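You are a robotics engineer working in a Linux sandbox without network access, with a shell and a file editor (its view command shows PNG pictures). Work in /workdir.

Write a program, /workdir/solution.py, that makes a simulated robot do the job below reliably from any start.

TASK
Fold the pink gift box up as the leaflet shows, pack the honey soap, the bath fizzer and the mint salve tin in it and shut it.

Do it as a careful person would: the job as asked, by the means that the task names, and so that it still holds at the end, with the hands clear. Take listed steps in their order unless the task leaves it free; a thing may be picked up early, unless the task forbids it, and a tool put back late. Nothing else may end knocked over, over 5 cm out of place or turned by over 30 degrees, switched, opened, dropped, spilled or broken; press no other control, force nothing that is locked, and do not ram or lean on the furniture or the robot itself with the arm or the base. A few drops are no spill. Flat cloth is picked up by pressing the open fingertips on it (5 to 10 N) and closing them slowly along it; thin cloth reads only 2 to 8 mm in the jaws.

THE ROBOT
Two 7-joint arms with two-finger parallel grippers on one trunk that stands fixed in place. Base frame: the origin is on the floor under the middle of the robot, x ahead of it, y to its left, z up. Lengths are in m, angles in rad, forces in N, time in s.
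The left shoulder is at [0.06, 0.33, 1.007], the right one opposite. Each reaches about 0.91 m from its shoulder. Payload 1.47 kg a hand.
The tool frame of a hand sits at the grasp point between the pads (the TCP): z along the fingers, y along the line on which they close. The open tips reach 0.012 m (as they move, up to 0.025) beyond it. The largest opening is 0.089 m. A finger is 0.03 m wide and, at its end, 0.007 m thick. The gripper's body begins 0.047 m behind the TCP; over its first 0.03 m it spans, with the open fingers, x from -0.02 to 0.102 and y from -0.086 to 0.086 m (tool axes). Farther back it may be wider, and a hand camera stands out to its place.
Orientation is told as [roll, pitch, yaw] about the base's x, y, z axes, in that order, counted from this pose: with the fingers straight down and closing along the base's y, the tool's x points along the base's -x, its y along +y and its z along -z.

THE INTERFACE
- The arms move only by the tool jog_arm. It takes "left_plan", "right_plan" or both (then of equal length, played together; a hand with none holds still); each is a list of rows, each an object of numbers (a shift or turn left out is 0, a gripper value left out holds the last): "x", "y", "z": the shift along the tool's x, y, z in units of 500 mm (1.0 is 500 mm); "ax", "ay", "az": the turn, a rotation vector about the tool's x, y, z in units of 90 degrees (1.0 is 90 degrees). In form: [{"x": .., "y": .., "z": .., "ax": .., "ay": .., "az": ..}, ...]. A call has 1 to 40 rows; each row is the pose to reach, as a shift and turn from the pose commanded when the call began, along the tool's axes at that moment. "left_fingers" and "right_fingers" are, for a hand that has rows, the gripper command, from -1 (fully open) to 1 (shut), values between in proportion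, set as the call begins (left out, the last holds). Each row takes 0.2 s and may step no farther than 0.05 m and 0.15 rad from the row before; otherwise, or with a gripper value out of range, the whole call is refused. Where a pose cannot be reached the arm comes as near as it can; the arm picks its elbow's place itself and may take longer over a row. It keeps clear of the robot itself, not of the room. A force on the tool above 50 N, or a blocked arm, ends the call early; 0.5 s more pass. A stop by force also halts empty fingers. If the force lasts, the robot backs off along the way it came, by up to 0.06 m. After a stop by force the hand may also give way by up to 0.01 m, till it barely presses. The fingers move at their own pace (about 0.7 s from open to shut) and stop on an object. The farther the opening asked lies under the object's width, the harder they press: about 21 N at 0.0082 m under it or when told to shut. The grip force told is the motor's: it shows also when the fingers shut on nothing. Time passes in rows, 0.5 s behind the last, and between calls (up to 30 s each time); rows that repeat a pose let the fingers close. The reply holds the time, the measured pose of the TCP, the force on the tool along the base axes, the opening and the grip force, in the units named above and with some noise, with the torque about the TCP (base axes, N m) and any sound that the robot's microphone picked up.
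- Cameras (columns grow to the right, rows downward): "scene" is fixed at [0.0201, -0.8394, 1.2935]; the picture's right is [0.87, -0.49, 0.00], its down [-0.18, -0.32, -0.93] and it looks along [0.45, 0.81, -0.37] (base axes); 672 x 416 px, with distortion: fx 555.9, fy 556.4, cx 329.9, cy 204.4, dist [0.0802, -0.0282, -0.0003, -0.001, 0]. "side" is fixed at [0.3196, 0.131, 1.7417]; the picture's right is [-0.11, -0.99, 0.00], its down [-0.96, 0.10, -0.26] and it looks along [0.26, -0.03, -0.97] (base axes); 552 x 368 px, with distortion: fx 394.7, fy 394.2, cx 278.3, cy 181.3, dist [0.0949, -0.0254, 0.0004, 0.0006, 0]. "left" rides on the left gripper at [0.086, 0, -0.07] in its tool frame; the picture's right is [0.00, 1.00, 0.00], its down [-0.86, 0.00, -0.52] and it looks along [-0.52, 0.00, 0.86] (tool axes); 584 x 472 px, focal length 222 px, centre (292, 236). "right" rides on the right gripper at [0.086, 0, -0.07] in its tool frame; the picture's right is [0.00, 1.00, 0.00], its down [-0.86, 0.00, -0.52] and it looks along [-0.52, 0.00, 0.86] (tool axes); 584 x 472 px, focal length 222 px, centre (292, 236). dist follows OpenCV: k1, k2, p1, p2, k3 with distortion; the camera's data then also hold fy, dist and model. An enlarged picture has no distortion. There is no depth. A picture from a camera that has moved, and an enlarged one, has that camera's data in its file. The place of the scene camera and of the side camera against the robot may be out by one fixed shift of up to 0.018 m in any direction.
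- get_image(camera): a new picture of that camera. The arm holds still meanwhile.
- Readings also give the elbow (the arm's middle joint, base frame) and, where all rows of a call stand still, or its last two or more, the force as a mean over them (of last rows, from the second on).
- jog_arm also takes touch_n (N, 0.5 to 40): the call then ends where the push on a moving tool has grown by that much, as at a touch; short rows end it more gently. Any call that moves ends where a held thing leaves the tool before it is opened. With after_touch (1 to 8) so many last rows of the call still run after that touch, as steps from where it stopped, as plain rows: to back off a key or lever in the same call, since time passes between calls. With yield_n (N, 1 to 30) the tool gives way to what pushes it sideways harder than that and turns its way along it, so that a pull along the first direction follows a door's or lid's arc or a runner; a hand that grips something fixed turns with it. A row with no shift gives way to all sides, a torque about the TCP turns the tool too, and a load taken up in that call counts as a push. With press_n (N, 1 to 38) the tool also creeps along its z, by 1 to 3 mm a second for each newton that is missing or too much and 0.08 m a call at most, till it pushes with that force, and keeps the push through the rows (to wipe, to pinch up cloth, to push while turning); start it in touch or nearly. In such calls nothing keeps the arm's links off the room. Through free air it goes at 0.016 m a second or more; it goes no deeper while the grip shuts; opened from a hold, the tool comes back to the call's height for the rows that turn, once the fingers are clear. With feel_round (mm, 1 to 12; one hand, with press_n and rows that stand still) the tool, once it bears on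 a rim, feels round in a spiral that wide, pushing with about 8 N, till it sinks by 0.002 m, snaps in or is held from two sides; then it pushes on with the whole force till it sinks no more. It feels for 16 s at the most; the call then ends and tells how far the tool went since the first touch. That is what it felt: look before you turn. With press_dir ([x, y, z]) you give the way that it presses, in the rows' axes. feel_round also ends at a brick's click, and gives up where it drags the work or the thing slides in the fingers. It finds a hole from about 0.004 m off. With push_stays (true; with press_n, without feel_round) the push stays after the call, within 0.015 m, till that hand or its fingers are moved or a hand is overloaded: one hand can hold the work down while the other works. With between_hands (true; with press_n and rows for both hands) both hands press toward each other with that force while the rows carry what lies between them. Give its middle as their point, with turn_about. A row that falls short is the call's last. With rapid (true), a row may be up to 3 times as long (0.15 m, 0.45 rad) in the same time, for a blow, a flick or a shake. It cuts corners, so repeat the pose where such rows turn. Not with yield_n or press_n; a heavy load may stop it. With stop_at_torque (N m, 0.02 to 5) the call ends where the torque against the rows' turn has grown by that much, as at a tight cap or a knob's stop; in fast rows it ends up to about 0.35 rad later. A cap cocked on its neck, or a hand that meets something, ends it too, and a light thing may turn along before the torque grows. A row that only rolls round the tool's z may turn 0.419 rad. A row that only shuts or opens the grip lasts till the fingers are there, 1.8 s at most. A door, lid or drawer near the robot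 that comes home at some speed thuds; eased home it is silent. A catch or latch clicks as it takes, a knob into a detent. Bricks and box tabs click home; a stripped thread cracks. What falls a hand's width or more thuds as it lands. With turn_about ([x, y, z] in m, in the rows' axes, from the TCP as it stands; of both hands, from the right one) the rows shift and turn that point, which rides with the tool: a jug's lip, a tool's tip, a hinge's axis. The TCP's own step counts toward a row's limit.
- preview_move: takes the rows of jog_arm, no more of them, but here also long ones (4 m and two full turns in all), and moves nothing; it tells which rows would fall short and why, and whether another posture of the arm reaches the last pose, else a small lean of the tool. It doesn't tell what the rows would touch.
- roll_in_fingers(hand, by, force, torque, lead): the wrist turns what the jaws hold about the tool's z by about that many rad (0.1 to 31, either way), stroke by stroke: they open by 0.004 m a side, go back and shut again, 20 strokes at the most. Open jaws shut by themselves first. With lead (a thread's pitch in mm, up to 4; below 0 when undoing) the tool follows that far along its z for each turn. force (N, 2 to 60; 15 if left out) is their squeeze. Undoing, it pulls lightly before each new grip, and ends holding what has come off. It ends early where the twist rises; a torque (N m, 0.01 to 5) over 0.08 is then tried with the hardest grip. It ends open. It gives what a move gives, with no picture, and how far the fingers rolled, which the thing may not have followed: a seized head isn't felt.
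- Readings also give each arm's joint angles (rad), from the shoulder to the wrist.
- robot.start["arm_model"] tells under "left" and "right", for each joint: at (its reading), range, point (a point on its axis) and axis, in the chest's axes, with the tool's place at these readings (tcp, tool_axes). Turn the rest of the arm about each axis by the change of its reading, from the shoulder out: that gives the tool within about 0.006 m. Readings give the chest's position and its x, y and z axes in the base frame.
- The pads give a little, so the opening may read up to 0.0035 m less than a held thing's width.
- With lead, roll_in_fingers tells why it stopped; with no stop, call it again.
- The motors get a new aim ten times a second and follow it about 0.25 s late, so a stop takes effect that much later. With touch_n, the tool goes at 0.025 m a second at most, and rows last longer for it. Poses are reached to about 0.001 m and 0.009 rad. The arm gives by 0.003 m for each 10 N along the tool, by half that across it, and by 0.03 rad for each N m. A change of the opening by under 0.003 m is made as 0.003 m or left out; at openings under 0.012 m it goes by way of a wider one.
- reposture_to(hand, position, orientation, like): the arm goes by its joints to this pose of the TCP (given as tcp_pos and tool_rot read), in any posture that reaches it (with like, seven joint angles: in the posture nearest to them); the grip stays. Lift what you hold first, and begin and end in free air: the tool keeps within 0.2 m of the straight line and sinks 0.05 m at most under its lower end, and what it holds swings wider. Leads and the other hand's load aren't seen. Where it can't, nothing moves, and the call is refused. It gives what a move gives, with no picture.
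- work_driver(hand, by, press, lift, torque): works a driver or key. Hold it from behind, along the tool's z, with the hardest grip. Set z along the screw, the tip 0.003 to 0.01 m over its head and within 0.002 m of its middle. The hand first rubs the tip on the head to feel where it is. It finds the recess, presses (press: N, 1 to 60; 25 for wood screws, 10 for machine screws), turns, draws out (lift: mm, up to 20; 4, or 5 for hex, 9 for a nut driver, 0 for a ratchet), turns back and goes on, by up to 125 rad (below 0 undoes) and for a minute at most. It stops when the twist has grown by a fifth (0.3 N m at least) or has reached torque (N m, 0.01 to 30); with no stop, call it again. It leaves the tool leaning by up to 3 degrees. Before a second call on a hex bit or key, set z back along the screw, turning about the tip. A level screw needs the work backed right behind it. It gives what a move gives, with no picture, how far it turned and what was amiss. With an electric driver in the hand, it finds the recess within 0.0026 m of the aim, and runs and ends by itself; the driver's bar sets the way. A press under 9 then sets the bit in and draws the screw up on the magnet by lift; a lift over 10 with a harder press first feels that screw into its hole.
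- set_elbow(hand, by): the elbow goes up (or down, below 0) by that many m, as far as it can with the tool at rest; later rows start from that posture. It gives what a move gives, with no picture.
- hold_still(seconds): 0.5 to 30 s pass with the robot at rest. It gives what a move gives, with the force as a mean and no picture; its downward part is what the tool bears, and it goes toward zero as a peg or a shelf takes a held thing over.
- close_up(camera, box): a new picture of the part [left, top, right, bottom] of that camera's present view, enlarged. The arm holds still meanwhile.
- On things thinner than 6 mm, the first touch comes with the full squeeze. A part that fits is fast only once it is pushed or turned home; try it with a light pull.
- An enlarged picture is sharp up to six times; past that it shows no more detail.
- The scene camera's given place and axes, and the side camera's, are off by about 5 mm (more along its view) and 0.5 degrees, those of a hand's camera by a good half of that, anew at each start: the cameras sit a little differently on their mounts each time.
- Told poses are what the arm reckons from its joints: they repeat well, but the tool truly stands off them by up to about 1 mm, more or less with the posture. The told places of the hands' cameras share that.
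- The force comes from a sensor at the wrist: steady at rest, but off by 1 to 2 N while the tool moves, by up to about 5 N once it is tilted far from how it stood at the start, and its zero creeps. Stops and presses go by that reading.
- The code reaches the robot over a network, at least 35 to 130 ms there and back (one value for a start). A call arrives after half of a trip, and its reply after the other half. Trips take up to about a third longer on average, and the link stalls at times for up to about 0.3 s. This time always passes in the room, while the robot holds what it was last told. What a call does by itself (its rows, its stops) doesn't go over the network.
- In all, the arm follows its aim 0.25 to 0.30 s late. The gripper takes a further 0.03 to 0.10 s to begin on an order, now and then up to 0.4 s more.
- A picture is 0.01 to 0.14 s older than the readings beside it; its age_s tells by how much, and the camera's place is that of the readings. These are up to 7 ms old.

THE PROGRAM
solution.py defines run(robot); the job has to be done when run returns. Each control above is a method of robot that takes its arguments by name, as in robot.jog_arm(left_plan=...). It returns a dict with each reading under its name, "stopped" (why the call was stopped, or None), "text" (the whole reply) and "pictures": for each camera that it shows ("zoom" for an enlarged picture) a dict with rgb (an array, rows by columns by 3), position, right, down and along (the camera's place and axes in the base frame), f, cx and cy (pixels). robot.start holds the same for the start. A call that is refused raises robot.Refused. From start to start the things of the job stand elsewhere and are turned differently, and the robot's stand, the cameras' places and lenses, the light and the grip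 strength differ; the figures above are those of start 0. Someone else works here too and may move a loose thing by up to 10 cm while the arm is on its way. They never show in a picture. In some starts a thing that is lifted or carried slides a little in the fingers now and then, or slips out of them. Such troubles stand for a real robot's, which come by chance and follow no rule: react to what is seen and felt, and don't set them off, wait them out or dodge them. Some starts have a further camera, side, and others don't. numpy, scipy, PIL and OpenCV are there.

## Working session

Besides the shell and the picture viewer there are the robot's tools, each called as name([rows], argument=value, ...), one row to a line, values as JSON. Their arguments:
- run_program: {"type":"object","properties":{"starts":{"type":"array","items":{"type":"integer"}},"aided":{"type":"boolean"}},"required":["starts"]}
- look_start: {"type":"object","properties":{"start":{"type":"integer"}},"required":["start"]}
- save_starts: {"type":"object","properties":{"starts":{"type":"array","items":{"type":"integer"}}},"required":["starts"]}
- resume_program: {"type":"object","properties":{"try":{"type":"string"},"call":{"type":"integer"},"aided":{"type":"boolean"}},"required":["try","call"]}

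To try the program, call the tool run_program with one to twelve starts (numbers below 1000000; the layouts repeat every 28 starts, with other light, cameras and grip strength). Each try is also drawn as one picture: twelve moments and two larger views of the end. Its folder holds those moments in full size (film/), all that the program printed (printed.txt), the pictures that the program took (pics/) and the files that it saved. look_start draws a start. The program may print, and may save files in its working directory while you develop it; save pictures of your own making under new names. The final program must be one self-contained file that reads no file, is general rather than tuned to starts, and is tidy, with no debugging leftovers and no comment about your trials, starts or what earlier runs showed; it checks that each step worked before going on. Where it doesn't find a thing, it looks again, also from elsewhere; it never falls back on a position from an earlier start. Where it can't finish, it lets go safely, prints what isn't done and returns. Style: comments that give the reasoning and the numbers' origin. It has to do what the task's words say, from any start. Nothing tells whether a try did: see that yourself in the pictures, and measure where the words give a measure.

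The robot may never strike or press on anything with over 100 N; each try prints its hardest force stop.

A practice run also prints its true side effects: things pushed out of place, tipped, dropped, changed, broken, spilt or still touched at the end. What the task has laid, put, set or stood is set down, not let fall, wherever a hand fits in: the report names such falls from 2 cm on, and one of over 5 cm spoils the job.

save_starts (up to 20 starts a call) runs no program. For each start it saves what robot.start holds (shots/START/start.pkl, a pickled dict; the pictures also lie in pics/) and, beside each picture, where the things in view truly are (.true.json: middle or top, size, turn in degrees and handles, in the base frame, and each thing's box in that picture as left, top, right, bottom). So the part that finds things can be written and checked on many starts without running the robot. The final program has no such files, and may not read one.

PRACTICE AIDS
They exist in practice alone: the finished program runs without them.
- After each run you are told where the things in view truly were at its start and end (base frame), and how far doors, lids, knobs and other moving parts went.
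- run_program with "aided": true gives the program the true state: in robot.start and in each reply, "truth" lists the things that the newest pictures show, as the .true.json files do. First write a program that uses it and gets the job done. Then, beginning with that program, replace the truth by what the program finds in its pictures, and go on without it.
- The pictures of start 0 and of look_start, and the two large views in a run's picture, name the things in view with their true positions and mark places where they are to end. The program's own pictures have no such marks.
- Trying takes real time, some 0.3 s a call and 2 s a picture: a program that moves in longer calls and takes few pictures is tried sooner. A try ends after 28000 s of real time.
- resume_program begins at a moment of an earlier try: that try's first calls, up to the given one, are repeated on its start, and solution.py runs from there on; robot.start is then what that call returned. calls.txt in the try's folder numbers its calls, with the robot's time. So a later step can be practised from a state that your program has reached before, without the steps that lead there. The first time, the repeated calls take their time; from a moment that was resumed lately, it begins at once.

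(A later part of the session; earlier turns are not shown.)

```bash
cd /workdir && cat dev/src/c_blank.py dev/src/d_sight.py dev/src/e_room.py dev/src/dev_util.py
```

```text
HALF_X, HALF_Y, WALL, MID = 86.5, 81.5, 49.1, 1.5
EAR_Y, RIM = 78.2, 6.7


def cut_panels():
    """name: (parent, point on its crease, way out from the crease, outline), all on the flat blank."""
    def across(y0, x0, y1, x1):
        return [(-x0, y0), (x0, y0), (x1, y1), (-x1, y1)]
    panels = {'base': (None, None, None, across(-HALF_Y, HALF_X, HALF_Y, HALF_X)),
              'front': ('base', -HALF_Y * Y, -Y, across(-HALF_Y, 88.5, -130.6, 88.5)),
              'rim': ('front', -130.6 * Y, -Y, across(-130.6, 84, -137.3, 84)),
              'inner': ('rim', -137.3 * Y, -Y, across(-137.3, 84, -184.2, 81)),
              'back': ('base', HALF_Y * Y, Y, across(HALF_Y, HALF_X, 130.6, HALF_X)),
              'lid': ('back', 130.6 * Y, Y, across(130.6, 82.3, 284, 82.3)),
              'flap': ('lid', 284 * Y, Y, across(284, 77, 324.5, 65.5))}
    wing = [(82.3 + s, 137.3 + s * s / 36.5) for s in np.linspace(0, 40.5, 6)] + [(122.8, 262), (82.3, 277)]
    for s in (-1, 1):
        for name, parent, crease, out, outline in (
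                ('side', 'base', s * HALF_X * X, s * X, [(HALF_X, -EAR_Y), (135.7, -EAR_Y), (135.7, EAR_Y), (HALF_X, EAR_Y)]),
                ('front ear', ('side', s), -EAR_Y * Y, -Y, [(90, -EAR_Y), (134.2, -EAR_Y), (134.2, -116.5), (124.5, -137.5), (90, -137.5)]),
                ('back ear', ('side', s), EAR_Y * Y, Y, [(89.5, EAR_Y), (133.5, EAR_Y), (133.5, 116), (124, 135.5), (89.5, 135.5)]),
                ('wing', 'lid', s * 82.3 * X, s * X, wing)):
            panels[name, s] = parent, crease, out, [(s * x, y) for x, y in outline]
    return panels


PANELS = cut_panels()


def folded(name, angles):
    """Turn and shift that take a panel from the flat blank to its place at these crease angles."""
    parent, crease, out, _ = PANELS[name]
    if parent is None:
        return np.eye(3), np.zeros(3)
    rot, shift = folded(parent, angles)
    bend, crease = turn(np.cross(out, Z), angles.get(name, 0)), crease + MID * Z
    return rot @ bend, shift + rot @ (crease - bend @ crease)


def pinch(box, angles, name, spot, way, camera):
    """Pose of a hand that pinches a panel; spot, way and camera are told on the flat blank."""
    rot, shift = folded(name, angles)
    return box.pose(rot @ vec(*spot, MID) + shift, rot @ tool(way, camera), (0, 0, tip_reach(3)))


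def edge_samples(outline):
    corners = np.c_[outline, np.full(len(outline), MID)]
    samples = []
    for a, b in zip(corners, np.roll(corners, -1, axis=0)):
        count = int(np.linalg.norm(b - a) / 5)
        samples += [(a + (b - a) * (i + 0.5) / count, unit(b - a), Z) for i in range(count)]
    return np.array(samples)


EDGE_SAMPLES = {name: edge_samples(panel[3]) for name, panel in PANELS.items()}
IS_CUT = np.array([sum(cv2.pointPolygonTest(np.float32(panel[3]), (x, y), True) > -0.2 for panel in PANELS.values()) == 1
                   for samples in EDGE_SAMPLES.values() for x, y, _ in samples[:, 0]])


def edges(box, angles):
    """Points every 5 mm along all panels' edges, the edges' directions and the panels' normals."""
    parts = []
    for name, samples in EDGE_SAMPLES.items():
        rot, shift = folded(name, angles)
        parts.append(samples @ (box.rot @ rot).T + np.outer((1, 0, 0), box.point(shift)))
    return np.vstack(parts).transpose(1, 0, 2)


def slabs(box, angles):
    """For each panel, the corners of its two faces."""
    for name, panel in PANELS.items():
        rot, shift = folded(name, angles)
        yield box.point(np.array([(x, y, z) for x, y in panel[3] for z in (0, 2 * MID)]) @ rot.T + shift)


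def sample(image, pixels, mode=cv2.INTER_LINEAR):
    pixels = np.clip(pixels, -99, 9999).astype(np.float32)
    return cv2.remap(image, pixels[..., 0], pixels[..., 1], mode, borderValue=0)


def fill_hull(image, pixels):
    if len(pixels) > 2:
        hull = cv2.convexHull(np.round(8 * np.clip(pixels, -3000, 3000)).astype(np.int32))
        cv2.fillConvexPoly(image, hull, 1, shift=3)


def grown(mask, by):
    disc = cv2.getStructuringElement(cv2.MORPH_ELLIPSE, (2 * by + 1,) * 2)
    return cv2.dilate(mask.astype(np.uint8), disc) > 0


class View:
    def __init__(self, hand, picture):
        self.hand = hand
        self.origin = 1000 * np.array(picture['position'])
        self.axes = np.column_stack([picture[k] for k in ('right', 'down', 'along')])
        self.focal, self.centre = picture['f'], vec(picture['cx'], picture['cy']) - 0.5
        red, green, blue = np.log(cv2.GaussianBlur(np.float32(picture['rgb']), (0, 0), 0.7) + 1).transpose(2, 0, 1)
        self.bright, self.red, self.blue = green, red - green, blue - green
        self.clear = ~grown(self.robot_in_view() | (np.maximum(red, green) < np.log(50)), 2)
        if hand.cast is None:
            table = self.plain_patches(0.13, 0.18)[0]
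            hand.cast = np.median(self.red[table]), np.median(self.blue[table])
        self.red -= hand.cast[0]
        self.blue -= hand.cast[1]
        self.pink = np.clip(self.red - np.maximum(abs(self.blue - 0.04) - 0.07, 0), 0, 0.3)

    def plain_patches(self, red, blue):
        """The even, light grey regions of the picture, the one that takes up most of the view first."""
        plain = np.hypot(*np.gradient(cv2.GaussianBlur(self.bright, (0, 0), 1.0))) < 0.013
        plain &= self.clear & (abs(self.red) < red) & (abs(self.blue) < blue)
        count, labels = cv2.connectedComponents(cv2.morphologyEx(np.uint8(plain), cv2.MORPH_OPEN, np.ones((3, 3))))
        rays = self.rays(np.indices(labels.shape)[::-1].reshape(2, -1).T)
        steep = np.bincount(labels.ravel(), (rays[:, 2] / np.linalg.norm(rays, axis=1)) ** 8)[1:]
        return [labels == 1 + i for i in np.argsort(-steep)[:6]]

    def seen(self, points, mount=None):
        mount = self.hand.mount if mount is None else mount
        return ((points - self.origin) @ self.axes - mount[:3]) @ cv2.Rodrigues(np.radians(mount[3:]))[0]

    def project(self, points, mount=None):
        seen = self.seen(points, mount)
        return self.centre + self.focal * seen[..., :2] / np.maximum(seen[..., 2:], 1)

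    def rays(self, pixels):
        rays = np.c_[(pixels - self.centre) / self.focal, np.ones(len(pixels))]
        return rays @ cv2.Rodrigues(np.radians(self.hand.mount[3:]))[0].T @ self.axes.T

    @property
    def eye(self):
        return self.origin + self.axes @ self.hand.mount[:3]

    def cast(self, rays, height):
        """Where rays from the camera meet a level plane."""
        return self.eye + rays * (height - self.eye[2]) / np.minimum(rays[:, 2:], -1e-3)

    def from_above(self, image, grid):
        return sample(np.float32(image), self.project(grid)) * (self.seen(grid)[..., 2] > 30)

    def robot_in_view(self):
        mask = np.zeros(self.bright.shape, np.uint8)
        for hand in self.hand.rig.hands:
            (p, rot), blocks = hand.pose, hand_blocks(hand.width)
            for block in blocks[2:] if hand is self.hand else blocks:
                points = block_points(block, 10) @ rot.T + p
                fill_hull(mask, self.project(points[self.seen(points)[:, 2] > 5]))
            joints = hand.chain.forward(hand.read('joint angles'))[2]
            links = np.vstack([np.linspace(joints[a], joints[b], 12) for a, b in ((1, 3), (3, 5))])
            for (u, v), depth in zip(self.project(links), self.seen(links)[:, 2]):
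                if depth > 60:
                    cv2.circle(mask, (int(u), int(v)), int(self.focal * 70 / depth), 1, -1)
        return mask > 0

    def drawing(self, box, angles):
        """The model's pink as this camera would see it, without the white cut edges, and which edge samples show."""
        points, ways, faces = edges(box, angles)
        pixels, shown = self.project(points), self.seen(points)[:, 2] > 30
        pink, white = np.zeros(self.bright.shape, np.uint8), IS_CUT.copy()
        for slab in slabs(box, angles):
            fill_hull(pink, self.project(slab))
            normal = unit(slab[1] - slab[0])
            up = int(normal @ (self.eye - slab[0]) > MID)
            face = np.zeros_like(pink)
            fill_hull(face, self.project(slab[up::2]))
            behind = sample(face, pixels[None], cv2.INTER_NEAREST)[0] * ((points - slab[up]) @ normal) * (1 - 2 * up)
            shown &= behind < 4
            white &= behind < 1
        corners = [points + 2.8 * a * ways + MID * b * faces for a in (-1, 1) for b in (-1, 1)]
        strips = np.zeros_like(pink)
        for strip in self.project(np.stack(corners, axis=1)[white & shown]):
            fill_hull(strips, strip)
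        return pink > strips, shown

    def outline(self, box, angles):
        """Edge samples of the model at which its pink ends in this picture: indices, outward normals, pixels."""
        points, ways, faces = edges(box, angles)
        pink, shown = self.drawing(box, angles)
        along = self.project(points + ways) - self.project(points)
        across = along[:, ::-1] * (1, -1) / np.maximum(np.linalg.norm(along, axis=1), 1e-6)[:, None]
        thick = abs(np.sum((self.project(points + MID * faces) - self.project(points)) * across, axis=1))
        front = np.sign(np.sum(faces * (self.eye - points), axis=1))[:, None]
        to_front = np.sum((self.project(points + MID * faces * front) - self.project(points)) * across, axis=1)
        found = []
        for normals, offset in ((across, np.where(IS_CUT, to_front, thick)), (-across, np.where(IS_CUT, -to_front, thick))):
            for offset, allowed in ((offset, shown), (-offset, shown & IS_CUT & (offset > 1.5))):
                pixels = self.project(points) + normals * offset[:, None]
                line = pixels[:, None] + normals[:, None] * vec(-4, -2, 2, 3.5)[:, None]
                keep = allowed & (sample(np.uint8(pink), line, cv2.INTER_NEAREST) == (1, 1, 0, 0)).all(axis=1)
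                keep &= sample(np.uint8(self.clear), line, cv2.INTER_NEAREST).all(axis=1)
                found.append((np.flatnonzero(keep), normals[keep], pixels[keep]))
        return [np.concatenate(part) for part in zip(*found)]

    def steps(self, pixels, normals, reach):
        """How far along each normal the pink ends in the picture (nan where it doesn't within reach)."""
        offsets = np.arange(-reach - 4, reach + 4.1, 0.5)
        line = pixels[:, None] + normals[:, None] * offsets[:, None]
        windows = np.lib.stride_tricks.sliding_window_view(sample(self.pink, line), 17, axis=1)
        inside, outside = windows[..., :5].mean(-1), windows[..., 12:].mean(-1)
        sharp = windows[..., 4:8].mean(-1) - windows[..., 9:13].mean(-1)
        sharp = np.where((inside > 0.12) & (outside < 0.09), sharp - 0.03 * abs(offsets[8:-8]) / reach, 0)
        pick = np.arange(len(pixels)), sharp.argmax(axis=1)
        share = (windows[pick][:, 3:14].mean(-1) - outside[pick]) / np.maximum(inside[pick] - outside[pick], 0.01)
        return np.where(sharp[pick] > 0.04, offsets[8 + pick[1]] + 5.5 * (share - 0.5), np.nan)


class Fit:
    def __init__(self, views, box, angles, loose=None, mounts=(), height=0.01, reaches=(16, 12, 8, 5, 3, 3)):
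        loose = loose or {}
        start = np.r_[box.origin, box.yaw, [angles.get(n, 0) for n in loose], *[h.mount for h in mounts]]
        doubt = np.r_[15, 15, height, 5, list(loose.values()), MOUNT_DOUBT * len(mounts)]
        first_mount = 4 + len(loose)

        def model(state):
            return Frame(state[:3], state[3]), {**angles, **dict(zip(loose, state[4:]))}

        def mount(state, hand):
            return state[first_mount + 6 * mounts.index(hand):][:6] if hand in mounts else hand.mount

        state = start.copy()
        for reach in reaches:
            nudged = [state + 0.1 * e for e in np.eye(len(state))]
            points = [edges(*model(s))[0] for s in [state] + nudged]
            rows, misses = [np.zeros((0, len(state)))], [np.zeros(0)]
            for view in views:
                index, normals, pixels = view.outline(*model(state))
                if len(index):
                    moved = np.array([view.project(p[index], mount(s, view.hand))
                                      for p, s in zip(points, [state] + nudged)])
                    rows.append(np.sum((moved[1:] - moved[0]) * normals, axis=2).T / 0.1)
                    misses.append(view.steps(pixels, normals, reach))
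            rows, misses = np.vstack(rows), np.concatenate(misses)
            found = np.isfinite(misses)
            rows, misses, step = rows[found], misses[found], np.zeros(len(state))
            for _ in range(4):
                weights = 0.04 / (1 + ((misses - rows @ step) / (0.3 * reach)) ** 2) ** 2
                information = rows.T @ (rows * weights[:, None]) + np.diag(doubt ** -2)
                step = np.linalg.solve(information, rows.T @ (weights * misses) + (start - state) / doubt ** 2)
            state += step
            for hand in mounts:
                hand.mount = mount(state, hand).copy()
        self.box, self.angles = model(state)
        self.matched = int(np.sum(abs(misses - rows @ step) < 2))
        self.share = self.matched / max(len(found), 1)
        self.score = 2 * self.matched - len(found)
        self.good = self.matched >= 25 and self.share > 0.55
        self.spread = np.sqrt(np.diag(np.linalg.inv(information)))  # DEV


MOUNT_DOUBT = [3, 3, 7, 0.3, 0.3, 0.3]


def match(views, masks, solids, near, yaws, radius, cell, size):
    """The frame within radius of near at which the solids' outlines best cover the masks, and that share."""
    half, span, height = int(size / cell), int(radius / cell), near.origin[2]
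    x, y = np.meshgrid(*[cell * np.arange(-half - span, half + span + 1)] * 2)
    grid = near.origin + np.dstack([x, y, 0 * x])
    evidence = [v.from_above(v.clear * np.where(m, 1, -1), grid) for v, m in zip(views, masks)]
    best = -np.inf, near
    for yaw in yaws:
        score, area = 0, 1
        for view, seen in zip(views, evidence):
            shadow = np.zeros((2 * half + 1,) * 2, np.uint8)
            for solid in solids(Frame(near.origin, yaw)):
                fill_hull(shadow, (view.cast(solid - view.eye, height) - near.origin)[:, :2] / cell + half)
            score += cv2.matchTemplate(seen, np.float32(shadow + 0.5 * (shadow - 1.0 * grown(shadow, 7))), cv2.TM_CCORR)
            area += shadow.sum()
        if score.max() > best[0]:
            row, column = np.unravel_index(score.argmax(), score.shape)
            best = score.max(), Frame(grid[row + half, column + half], yaw), score.max() / area
    return best[1:]


def search_box(views, angles, near, yaws, radius):
    return match(views, [v.pink > 0.11 for v in views], lambda f: slabs(f, angles), near, yaws, radius, 4.0, 400)[0]


class Good:
    """One of the things to pack: its size, colour, place in the box and where it was last seen."""

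    def __init__(self, name, size, hue, berth):
        self.name, self.size, self.hue, self.berth = name, vec(*size), hue, berth
        self.round, self.frame, self.hold = size[0] == size[1], None, None
        self.radius = size[0] / 2 if self.round else np.hypot(*size[:2]) / 2

    def solid(self, frame):
        angles = np.arange(0, 360, 15)
        ring = np.c_[cosd(angles), sind(angles)] if self.round else vec((1, 1), (1, -1), (-1, -1), (-1, 1))
        return [frame.point([(*corner, z) for corner in ring * self.size[:2] / 2 for z in (0, self.size[2])])]

    def mask(self, view, strength):
        along = view.red * cosd(self.hue) + view.blue * sind(self.hue)
        across = view.blue * cosd(self.hue) - view.red * sind(self.hue)
        mask = np.uint8(view.clear & (along > strength) & (abs(across) < 0.025 + 0.2 * along))
        mask = cv2.morphologyEx(mask, cv2.MORPH_CLOSE, np.ones((3, 3)))
        blobs = cv2.findContours(mask, cv2.RETR_EXTERNAL, cv2.CHAIN_APPROX_SIMPLE)[0]
        return cv2.drawContours(mask, blobs, -1, 1, -1), blobs

    def find(self, views, height):
        best = 0.45, None
        for view in views:
            for blob in self.mask(view, 0.13)[1]:
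                rim = view.cast(view.rays(cv2.convexHull(blob)[:, 0]), height + self.size[2] / 2)
                middle = vec(*(rim.min(0) + rim.max(0))[:2] / 2, height)
                if 900 < cv2.contourArea(np.float32(rim[:, :2])) < 7000 and np.linalg.norm(middle - view.origin) < 650:
                    frame, share = match([view], [self.mask(view, 0.055)[0]], self.solid, Frame(middle, 0),
                                         [0] if self.round else range(0, 180, 2), 20, 1.0, 75)
                    share -= np.linalg.norm(middle - view.origin) / 4000
                    best = max(best, (share, frame), key=lambda b: b[0])
        self.share = best[0]  # DEV
        return best[1]


def goods():
    return [Good('honey soap', (75, 46, 20), -76, (-36, 0)), Good('mint salve tin', (47, 47, 19), -127, (35, 31)),
            Good('bath fizzer', (50, 50, 20), 57, (35, -26))]


def between(start, goal):
    count = 2 + int(max(abs(goal.yaw - start.yaw) / 4, np.linalg.norm(goal.origin - start.origin) / 15))
    return [Frame(start.origin + t * (goal.origin - start.origin), start.yaw + t * (goal.yaw - start.yaw))
            for t in np.linspace(0, 1, count)]


class Table:
    """A map of the table's top: its front edge, and how far each place is from anything but table."""
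    CORNER, CELL, SHAPE = vec(150, -600), 4.0, (360, 215)

    def __init__(self, views, box, goods):
        x, y = np.meshgrid(*[self.CELL * np.arange(n) for n in self.SHAPE[::-1]])
        self.grid = np.dstack([x, y, 0 * x]) + np.r_[self.CORNER, box.origin[2]]
        loose = grown(self.painted([*slabs(box, {}), *[g.solid(g.frame)[0] for g in goods]]), 6)
        bare = np.zeros(self.SHAPE, bool)
        for view in views:
            for patch in view.plain_patches(0.03, 0.04):
                patch = view.from_above(patch, self.grid) > 0.5
                if np.sum(patch & loose) > 100:
                    bare |= patch
        begins = np.sum(bare[:, 1:] & ~bare[:, :-1] & ~loose[:, 1:], axis=0)
        self.edge = self.grid[0, 1 + np.convolve(begins, (1, 1, 1), 'same').argmax(), 0] - 8
        foreign = cv2.morphologyEx(np.uint8(~bare & ~loose), cv2.MORPH_OPEN, np.ones((6, 6))) > 0
        behind_edge = self.grid[..., 0] > self.edge + 16
        self.to_obstacle = self.distances(foreign & behind_edge | (self.grid[..., 0] < 185))
        self.to_rim = self.distances(foreign | ~behind_edge)

    def painted(self, shapes):
        mask = np.zeros(self.SHAPE, np.uint8)
        for shape in shapes:
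            fill_hull(mask, (shape[:, :2] - self.CORNER) / self.CELL)
        return mask > 0

    def distances(self, mask):
        return self.CELL * cv2.distanceTransform(np.uint8(~mask), cv2.DIST_L2, 5)

    def read(self, layer, points):
        points = np.asarray(points)[..., :2].reshape(-1, 1, 2)
        return np.concatenate([sample(layer, (part - self.CORNER) / self.CELL)[:, 0]
                               for part in np.array_split(points, len(points) // 30000 + 1)])
import pickle, os, sys, traceback
np.set_printoptions(precision=1, suppress=True, linewidth=200)
SHORT={'right side':'RS','left side':'LS','right front ear':'RFE','left front ear':'LFE','right back ear':'RBE','left back ear':'LBE','front wall':'FW','wall top':'WT','inner wall':'IW','back wall':'BW','lid':'LID','lid flap':'FL','right lid wing':'RW','left lid wing':'LW'}
MINE={('side',1):'RS',('side',-1):'LS',('front ear',1):'RFE',('front ear',-1):'LFE',('back ear',1):'RBE',('back ear',-1):'LBE','front':'FW','rim':'WT','inner':'IW','back':'BW','lid':'LID','flap':'FL',('wing',1):'RW',('wing',-1):'LW'}
LOG=[]
_print=print
def print(*a):
    LOG.append(' '.join(str(x) for x in a))
def truth(rig):
    return {t['name'].replace('pink gift box ',''):t for t in rig.state.get('truth',[])}
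def true_frame(rig):
    T=truth(rig); t=T['pink gift box']; c=1000*np.array(t['centre']); c[2]=740
    yaw=t['yaw']
    if 'left side' in T and 'right side' in T and 'back wall' in T and 'front wall' in T:
        a=np.array(T['right side']['pivot'])-T['left side']['pivot']; b=np.array(T['back wall']['pivot'])-T['front wall']['pivot']
        yaw=np.degrees(np.arctan2(a[1]-b[0],a[0]+b[1]))
    return Frame(c,yaw)
SEEN={}
def angs(rig):
    T=truth(rig); ch=[n for n in SHORT if n in T and abs(T[n]['now']-SEEN.get(n,0))>0.9]
    for n in ch: SEEN[n]=T[n]['now']
    s=' '.join(f"{SHORT[n]}={T[n]['now']:.0f}" for n in ch)
    if 'pink gift box' in T:
        t=T['pink gift box']; b=f" box={','.join(str(int(round(1000*x))) for x in t['centre'])},{t['yaw']:.0f},{t['tilt']}"
        if b!=SEEN.get('box'): s+=b; SEEN['box']=b
    return s
def ints(v,d=0): return ','.join(f'{x:.{d}f}' for x in v)
def rep(J,h,tag='',pt=(0,0,0)):
    F=J.box; st=h.rig.state
    print(f'{h.rig.ncall}',tag,h.name[0],ints(F.local(h.where(pt))),'F'+ints(F.rot.T@h.force),f'w{h.width:.1f}',angs(h.rig),(st['stopped'] or '')[:30])
def seen(J,h,fit):
    T=truth(J.rig); s=''
    if 'pink gift box' in T:
        t=true_frame(J.rig); s='err '+ints(np.r_[fit.box.origin-t.origin,(fit.box.yaw-t.yaw+180)%360-180][[0,1,3]],1)
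        tr={SHORT[n]:T[n]['now'] for n in SHORT if n in T}
        s+=' '+' '.join(f"{MINE[n]}~{a:.0f}({tr[MINE[n]]:.0f})" for n,a in fit.angles.items() if MINE[n] in tr and abs(a-tr[MINE[n]])>2.5)
    else: s=ints(np.r_[fit.box.origin[:2],fit.box.yaw],1)+' '+' '.join(f'{MINE[n]}~{a:.0f}' for n,a in fit.angles.items() if n not in J.locked)
    print(f'{J.rig.ncall} see{J.rig.nshot}',h.name[0],fit.matched,f'{fit.share:.2f}',s)
    pickle.dump((fit.box.origin,fit.box.yaw,fit.angles,h.mount,h.cast,J.box.origin,J.box.yaw,J.angles,J.locked),open(f'f{J.rig.nshot:03d}.pkl','wb'))
def goodseen(J,g,heading,lean):
    T=truth(J.rig); s=''
    if g.name in T: t=T[g.name]; s='err '+ints(np.r_[g.frame.origin[:2]-1000*np.array(t['centre'][:2]),0 if g.round else (g.frame.yaw-t['yaw']+90)%180-90])
    print(f'{J.rig.ncall} see{J.rig.nshot}',g.name[:5],ints(g.frame.origin[:2]),f'h{heading:.0f} l{lean} {g.share:.2f}',s)
def keep(rig,hand,view):
    st={k:v for k,v in rig.state.items() if k not in ('pictures',)}
    st.setdefault('arm_model',START0['arm_model'])
    rig.nshot=getattr(rig,'nshot',0)+1
    pickle.dump(('',hand.name,dict(rig.state['pictures'][hand.name]),st),open(f'v{rig.nshot:03d}.pkl','wb'))
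def zoom(rig,P,cam='scene',size=150):
    if not hasattr(rig,'cams'): rig.cams={}
    c=rig.cams.get(cam)
    if c is None: c=rig.cams[cam]=rig.call('get_image',camera=cam)['pictures'][cam]
    d=np.array(P)-1000*np.array(c['position']); z=d@c['along']; u=c['cx']+c['f']*(d@c['right'])/z; v=c['cy']+c['f']*(d@c['down'])/z; r=c['f']*size/z
    H,W=c['rgb'].shape[:2]
    return rig.call('close_up',camera=cam,box=[int(max(0,u-r)),int(max(0,v-r*.75)),int(min(W,u+r)),int(min(H,v+r*.75))])
def handgap(rig,a=None,wa=None):
    return round(float(gap_to_hand(hand_points(rig.left.pose,rig.left.width),rig.right.pose,rig.right.width)))
def save_job(J,name):
    d={k:v for k,v in J.__dict__.items() if k not in ('rig','left','right')}
    def flat(o):
        if isinstance(o,(Frame,Good,Table)): return ('OBJ',type(o).__name__,flat(o.__dict__))
        if isinstance(o,dict): return {k:flat(v) for k,v in o.items()}
        if isinstance(o,list): return [flat(v) for v in o]
        if isinstance(o,tuple) and o and isinstance(o[0],Frame): return [flat(v) for v in o]
        return o
    pickle.dump((flat(d),[(h.mount,h.cast,h.aim,h.loaded) for h in J.rig.hands],getattr(J.rig,'ncall',0)),open(f'job_{name}.pkl','wb'))
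def load_job(J,blob):
    d,hs,n=pickle.loads(blob)
    def un(o):
        if isinstance(o,tuple) and len(o)==3 and isinstance(o[0],str) and o[0]=='OBJ':
            c=globals()[o[1]]; x=c.__new__(c); x.__dict__.update(un(o[2])); return x
        if isinstance(o,dict): return {k:un(v) for k,v in o.items()}
        if isinstance(o,list): return [un(v) for v in o]
        return o
    J.__dict__.update(un(d)); J.rig.ncall=n
    for h,(m,c,a,l) in zip(J.rig.hands,hs): h.mount,h.cast,h.aim,h.loaded=m,c,a,l
def dump_log(tail=3):
    open('log.txt','w').write('\n'.join(LOG)+'\n')
    for l in [l for l in LOG if l.startswith(('TROUBLE','Traceback','NOT','DONE'))][-tail:]: _print(l[:200])
```

```bash
cd /workdir && sed -n 1,330p dev/src/f_job.py
```

```text
OPEN = 89
SIDE, FRONT_EAR, BACK_EAR, WING = ({s: (name, s) for s in (-1, 1)} for name in ('side', 'front ear', 'back ear', 'wing'))
LIKELY_ANGLES = {'front ear': (-10, 30, 60, 75), 'back ear': (-10, 30, 60, 75), 'side': (0, 15, 45, 70, 88),
                 'back': (12, 19, 26, 33, 40, 47), 'wing': (0, 45, 70, 88), 'flap': (0, 25, 48, 70)}


def finger(rot, toward, width):
    return vec(0, np.sign(rot[:, 1] @ toward) * width / 2, tip_reach(width))


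def at_rest(angle):
    return 0.68 * (angle - 17)


class Job:
    def __init__(self, robot):
        self.rig = Rig(robot)
        self.left, self.right = self.rig.hands
        self.goods = goods()
        self.box, self.angles, self.locked = Frame((600, 150, 740), 0), {}, set()

    # ---- looking

    @property
    def level(self):
        return self.box.origin[2]

    @property
    def station(self):
        return Frame((515, 100, self.level), 0)

    @property
    def last_place(self):
        return Frame((max(515, self.table.edge + 90), 100, self.level), 0)

    @property
    def twist_place(self):
        return Frame((515, 150, self.level), 0)

    def withdraw(self, hand):
        hand.travel((vec(430, 40 + 390 * hand.side, self.level + 260), upright(0)), height=self.level + 200)

    def fit(self, view, box, unsure=()):
        """Fit the box to a view; for each crease in unsure, other angles than the expected one are tried too."""
        loose = {name: 8 if name in unsure else 2 for name in self.angles if name not in self.locked}
        best = Fit([view], box, self.angles, loose)
        for name in unsure:
            for angle in LIKELY_ANGLES[name if isinstance(name, str) else name[0]]:
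                fit = Fit([view], box, {**self.angles, **{n: best.angles[n] for n in unsure}, name: angle}, loose)
                best = fit if fit.score > best.score + 6 else best
        return best

    def adopt(self, fit):
        self.box, self.angles = Frame(fit.box.origin, (fit.box.yaw + 100) % 360 - 100), fit.angles

    def locate(self, hand, *unsure):
        fit = self.fit(hand.look(), self.box, unsure)
        seen(self, hand, fit)  # DEV
        if not fit.good or np.linalg.norm(fit.box.origin - self.box.origin) > 20:
            raise Trouble('the box is not where it was')
        self.adopt(fit)

    def survey(self):
        views = []
        for heading in (85, -90):
            for hand in self.rig.hands:
                hand.travel((vec(520, 65 + 235 * hand.side, 1100), upright(hand.side * heading)))
            views += [hand.look() for hand in self.rig.hands]
        fit = Fit(views, search_box(views, {}, self.box, range(0, 360, 5), 400), {}, height=30)
        seen(self, self.left, fit)  # DEV
        if fit.matched < 100:
            raise Trouble('the flat box is not to be seen')
        self.adopt(fit)
        for good in self.goods:
            good.frame = good.find(views, self.level) or self.hunt(good)
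        self.table = Table(views, self.box, self.goods)

    def hunt(self, good):
        for x, y, heading in ((520, -150, 0), (520, 60, 0), (620, -250, 90), (620, -100, -85), (480, -350, 180)):
            self.right.travel((vec(x, y, self.level + 300), upright(heading)), height=self.level + 250)
            frame = good.find([self.right.look()], self.level)
            if frame:
                return frame
        raise Trouble(f'the {good.name} is not to be seen')

    def over_box(self, hand, heading=0, height=180):
        pose = self.box.origin + height * Z, upright(heading)
        while not hand.in_reach(pose) or pose[0][0] > self.station.origin[0] + 60:
            pose = pose[0] + 10 * unit((hand.chain.points[0] - pose[0]) * (1, 1, 0)), pose[1]
        hand.travel(pose, height=self.level + 180)

    def find_box(self, hand):
        for heading in (0, -85, 85):
            self.over_box(hand, heading, 260)
            views = [hand.look()]
            fit = self.fit(views[0], self.box)
            if not fit.good:
                fit = self.fit(views[0], search_box(views, self.angles, self.box, self.box.yaw + np.arange(-45, 46, 5), 160))
            seen(self, hand, fit)  # DEV
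            if fit.good:
                return self.adopt(fit)
        raise Trouble('the box is not to be seen')

    def calibrate(self, hand):
        views = []
        for heading in (-85, 0, 85):
            self.over_box(hand, heading * hand.side)
            views.append(hand.look())
        before = hand.mount
        fit = Fit(views, self.box, {}, mounts=[hand])
        seen(self, hand, fit)  # DEV
        print('mount', hand.mount)  # DEV
        if not fit.good:
            hand.mount = before
            raise Trouble('the box is not where it was')
        self.adopt(fit)
        self.withdraw(hand)

    # ---- making room

    def on_base(self):
        return placed(self.box.point((0, 0, 2 * MID)), upright(0), (0, 0, tip_reach(OPEN)))

    def feel_table(self):
        hand = self.left
        self.withdraw(self.right)
        self.find_box(hand)
        hand.follow(raised(self.on_base(), 120), raised(self.on_base(), 25), opening=OPEN)
        if not hand.touch(-50 * Z):
            raise Trouble('the table is not to be felt')
        hand.press(4, rows=4)
        level = hand.where((0, 0, tip_reach(hand.width)))[2] - 2 * MID
        print('level', level, 'edge', self.table.edge)  # DEV
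        for frame in (self.box, *[good.frame for good in self.goods]):
            frame.origin[2] = level
        hand.let_up(120)

    def first_lift(self):
        """Where to raise the first side, with which hand, and toward which end of the box that hand's camera points."""
        table, yaw, goal = self.table, self.box.yaw, self.twist_place
        places = self.station.origin + 10 * np.array([(x, y - 8, 0) for x, y in np.ndindex(16, 28)])
        corners = np.vstack([slab[::2] for slab in slabs(Frame((0, 0, 0), 0), {})])
        cost = np.linalg.norm(places - self.station.origin, axis=1)
        for t in np.linspace(0, 1, 30):
            for middle, turned in ((self.box.origin + t * (places - self.box.origin), yaw),
                                   (places + t * (goal.origin - places), (1 - t) * yaw)):
                room = table.read(table.to_obstacle, middle[:, None] + corners @ turn(Z, turned).T)
                cost += np.maximum(20 - room.reshape(len(places), -1).min(axis=1), 0)
        for choice in np.r_[cost, cost + 40].argsort():
            place = Frame(places[choice % len(places)], yaw)
            lifter, holder = self.rig.hands[::1 if choice < len(places) else -1]
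            end = lifter.side * (1 if cosd(yaw) > 0 else -1)
            if (place.point((-146, 20 * end, 0))[0] > table.edge + 16
                    and holder.can_take(raised(self.holding(-end, 40, place), 40))
                    and all(lifter.can_take(self.side_grip(-1, end, a, place)) for a in (75, 90))):
                print('plan', place.origin, yaw, lifter.name, end)  # DEV
                return place, lifter.name, end
        raise Trouble('there is no room to fold the box')

    def make_room(self):
        table = self.table
        front = self.station.point([(x, y, 0) for x in (-45, 45) for y in (-225, 0)])
        self.plan = self.first_lift()
        place = self.plan[0]
        frames = between(self.box, place) + between(place, self.twist_place) + between(self.station, self.last_place)
        self.to_work = table.distances(table.painted([front, *[s for f in frames for s in slabs(f, {})]]))
        for good in self.goods:
            if table.read(self.to_work, good.solid(good.frame)[0]).min() < 20:
                self.withdraw(self.left)
                self.pick(good)
                self.put_aside(good)
        self.withdraw(self.right)

    def put_aside(self, good):
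        table = self.table
        room = np.minimum(self.to_work, table.to_rim - 10)
        for other in self.goods:
            if other is not good:
                room = np.minimum(room, table.distances(table.painted(other.solid(other.frame))) - 15)
        reach = np.linalg.norm(table.grid[..., :2] - self.right.chain.points[0][:2], axis=2)
        cost = (np.linalg.norm(table.grid - good.frame.origin, axis=2) + 30 * np.maximum(good.radius + 30 - room, 0)
                + 30 * np.maximum(abs(reach - 540) - 130, 0))
        spot = table.grid[np.unravel_index(cost.argmin(), cost.shape)]
        self.set_down(good, Frame((*spot[:2], self.level), 45))

    def drag(self):
        hand = self.left
        for attempt in range(5):
            self.find_box(hand)
            way = self.plan[0].origin - self.box.origin
            if np.linalg.norm(way) < 8:
                return
            hand.follow(raised(self.on_base(), 120), raised(self.on_base(), 15), raised(self.on_base(), 2), opening=OPEN)
            hand.press(8)
            hand.shift(1.03 * way, step=8, press_n=8)
            hand.let_up(20)
            self.box = Frame(self.box.origin + way, self.box.yaw)
        raise Trouble('the flat box does not slide')

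    # ---- the goods

    def grasp(self, good, heading, lean, frame=None):
        return placed((frame or good.frame).origin + 7 * Z, upright(heading) @ turn(Y, lean),
                      (-min(lean / 3, 10), 0, tip_reach(good.size[1])))

    def choose_grasp(self, good):
        others = [np.vstack([np.linspace(a, b, 8) for a, b in zip(s, np.roll(s, 2, axis=0))])
                  for s in [g.solid(g.frame)[0] for g in self.goods if g is not good]]
        near = np.vstack([edges(self.box, self.angles)[0], *others])
        near = near[near[:, 2] > self.level + 8]
        options = []
        for heading in range(0, 360, 15) if good.round else good.frame.yaw + vec(0, 180):
            for lean in (0, 15, 30, 45):
                pose = self.grasp(good, heading, lean)
                if self.right.in_reach(pose) and self.right.in_reach(backed(pose, 100)):
                    room = min(gap_to_hand(near, pose, OPEN),
                               self.table.read(self.table.to_obstacle, hand_points(pose, OPEN, 30)).min() + 15)
                    cost = lean + 5 * max(15 - room, 0) + abs(self.right.attitude(pose[1])[3] - 30) / 30
                    options.append((cost, heading, lean))
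        for _, heading, lean in sorted(options):
            if self.right.can_take(self.grasp(good, heading, lean)):
                return heading, lean
        raise Trouble(f'the {good.name} is out of reach')

    def pick(self, good):
        hand = self.right
        for attempt in range(8):
            heading, lean = self.choose_grasp(good)
            hover = backed(self.grasp(good, heading, lean), 100)
            hand.travel(hover, height=self.level + 130)
            hand.grip(OPEN)
            expected, good.frame = good.frame, good.find([hand.look()], self.level) or self.hunt(good)
            goodseen(self, good, heading, lean)  # DEV
            turned = (good.frame.yaw - expected.yaw + 90) % 180 - 90
            if np.linalg.norm(good.frame.origin - expected.origin) > 15 or abs(turned) > 15 or hand.aim[0][2] > hover[0][2] + 5:
                continue
            good.hold = heading + turned, lean
            pose = self.grasp(good, *good.hold)
            hand.follow(backed(pose, 40))
            if hand.follow(pose, step=5, touch_n=8, may_stop=True):
                hand.grip(0)
                rep(self, hand, 'grasp')  # DEV
                if abs(hand.width - good.size[1]) < 6:
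                    hand.loaded = True
                    return
                hand.grip(OPEN)
            hand.follow(backed(hand.aim, 100))
        raise Trouble(f'the {good.name} cannot be picked up')

    def set_down(self, good, frame, clearance=28, via=()):
        hand, lean = self.right, good.hold[1]
        pose = self.grasp(good, frame.yaw, lean, frame)
        hand.shift(28 * Z, step=12)
        for point in via:
            hand.sweep(self.grasp(good, frame.yaw, lean, Frame(point, 0)), step=25)
        hand.sweep(raised(pose, self.level + clearance - frame.origin[2]), step=25)
        hand.follow(raised(pose, 8), step=10)
        hand.touch(-14 * Z, 2.5)
        rep(self, hand, 'down')  # DEV
        hand.loaded = False
        hand.grip(good.size[1] + 10)
        good.frame = frame
        hand.follow(backed(hand.aim, 30), backed(hand.aim, 100), step=15)

    def pack(self):
        self.withdraw(self.left)
        for good in self.goods:
            self.pick(good)
            if good.hold[1] > 15:
                self.put_aside(good)
                self.pick(good)
            gate = self.box.point([(good.berth[0], -135, z) for z in (28, 59)])
            self.set_down(good, Frame(self.box.point((*good.berth, 2 * MID)), self.box.yaw + 90), 59, gate)

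    # ---- holding the box

    def holding(self, end, offset, box=None):
        box = box or self.box
        askew = (box.yaw + 90) % 180 - 90
        rot = turn(Z, np.clip(np.clip(askew, -15, 25) - askew, -25, 25)) @ tool(vec(0, -end * sind(33), -cosd(33)), end * Y)
        return box.pose((0, end * offset, 13), rot, (0, 0, tip_reach(OPEN)))

    def hold_base(self, hand, end, newtons, offset=40, brace=(0, 0, 0)):
        spot = self.holding(end, offset)
        hand.travel(raised(spot, 130), height=self.level + 150)
        hand.follow(raised(spot, 80), spot, opening=OPEN)
        hand.press(newtons)
        for _ in range(4):
            sideways = hand.force * vec(1, 1, 0) + self.box.rot @ brace
            if np.linalg.norm(sideways) < 2.5:
                break
            hand.press(newtons, rows=3, shift=sideways / 1.8)
        rep(self, hand, 'hold')  # DEV

    def leave_base(self, hand, end):
        hand.let_up(15)
        hand.follow(*[(hand.aim[0] + self.box.rot @ vec(0, end * y, z), hand.aim[1]) for y, z in ((60, 90), (140, 140))])

    def hold_rim(self, hand, x, newtons):
        hand.follow(self.astride((-78, 100), 40, 0, x), self.astride((-78, 60), 40, 0, x), opening=0)
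        hand.press(newtons)
        rep(self, hand, 'rim', (0, 0, tip_reach(0)))  # DEV

    # ---- raising flat panels

    def edge_lift(self, hand, hinge, out, length, rise, camera):
        """Raise a flat flap by the friction of one fingertip on its cut edge; ends holding it up."""
        newtons, rot = 13, tool(-out * sind(5) - Z * cosd(5), camera)
        tip = finger(rot, out, 40)

        def at(reach, height):
            return self.box.pose(hinge + reach * out + height * Z, rot, tip)

        def push():
            return (hand.force - zero) @ self.box.rot @ out

        def height():
            return self.box.local(hand.where(tip))[2]

        for attempt in range(4):
            hand.follow(at(length + 6, 90), opening=40, rest=1)
            self.locate(hand)
            hand.follow(at(length + 6, 7), rest=3)
            zero = hand.force
            hand.touch(-11 * Z)
            reach, level = length - newtons / 2, height() - 0.5
            for _ in range(4):
                hand.follow(at(reach, level), step=3, rest=2)
```

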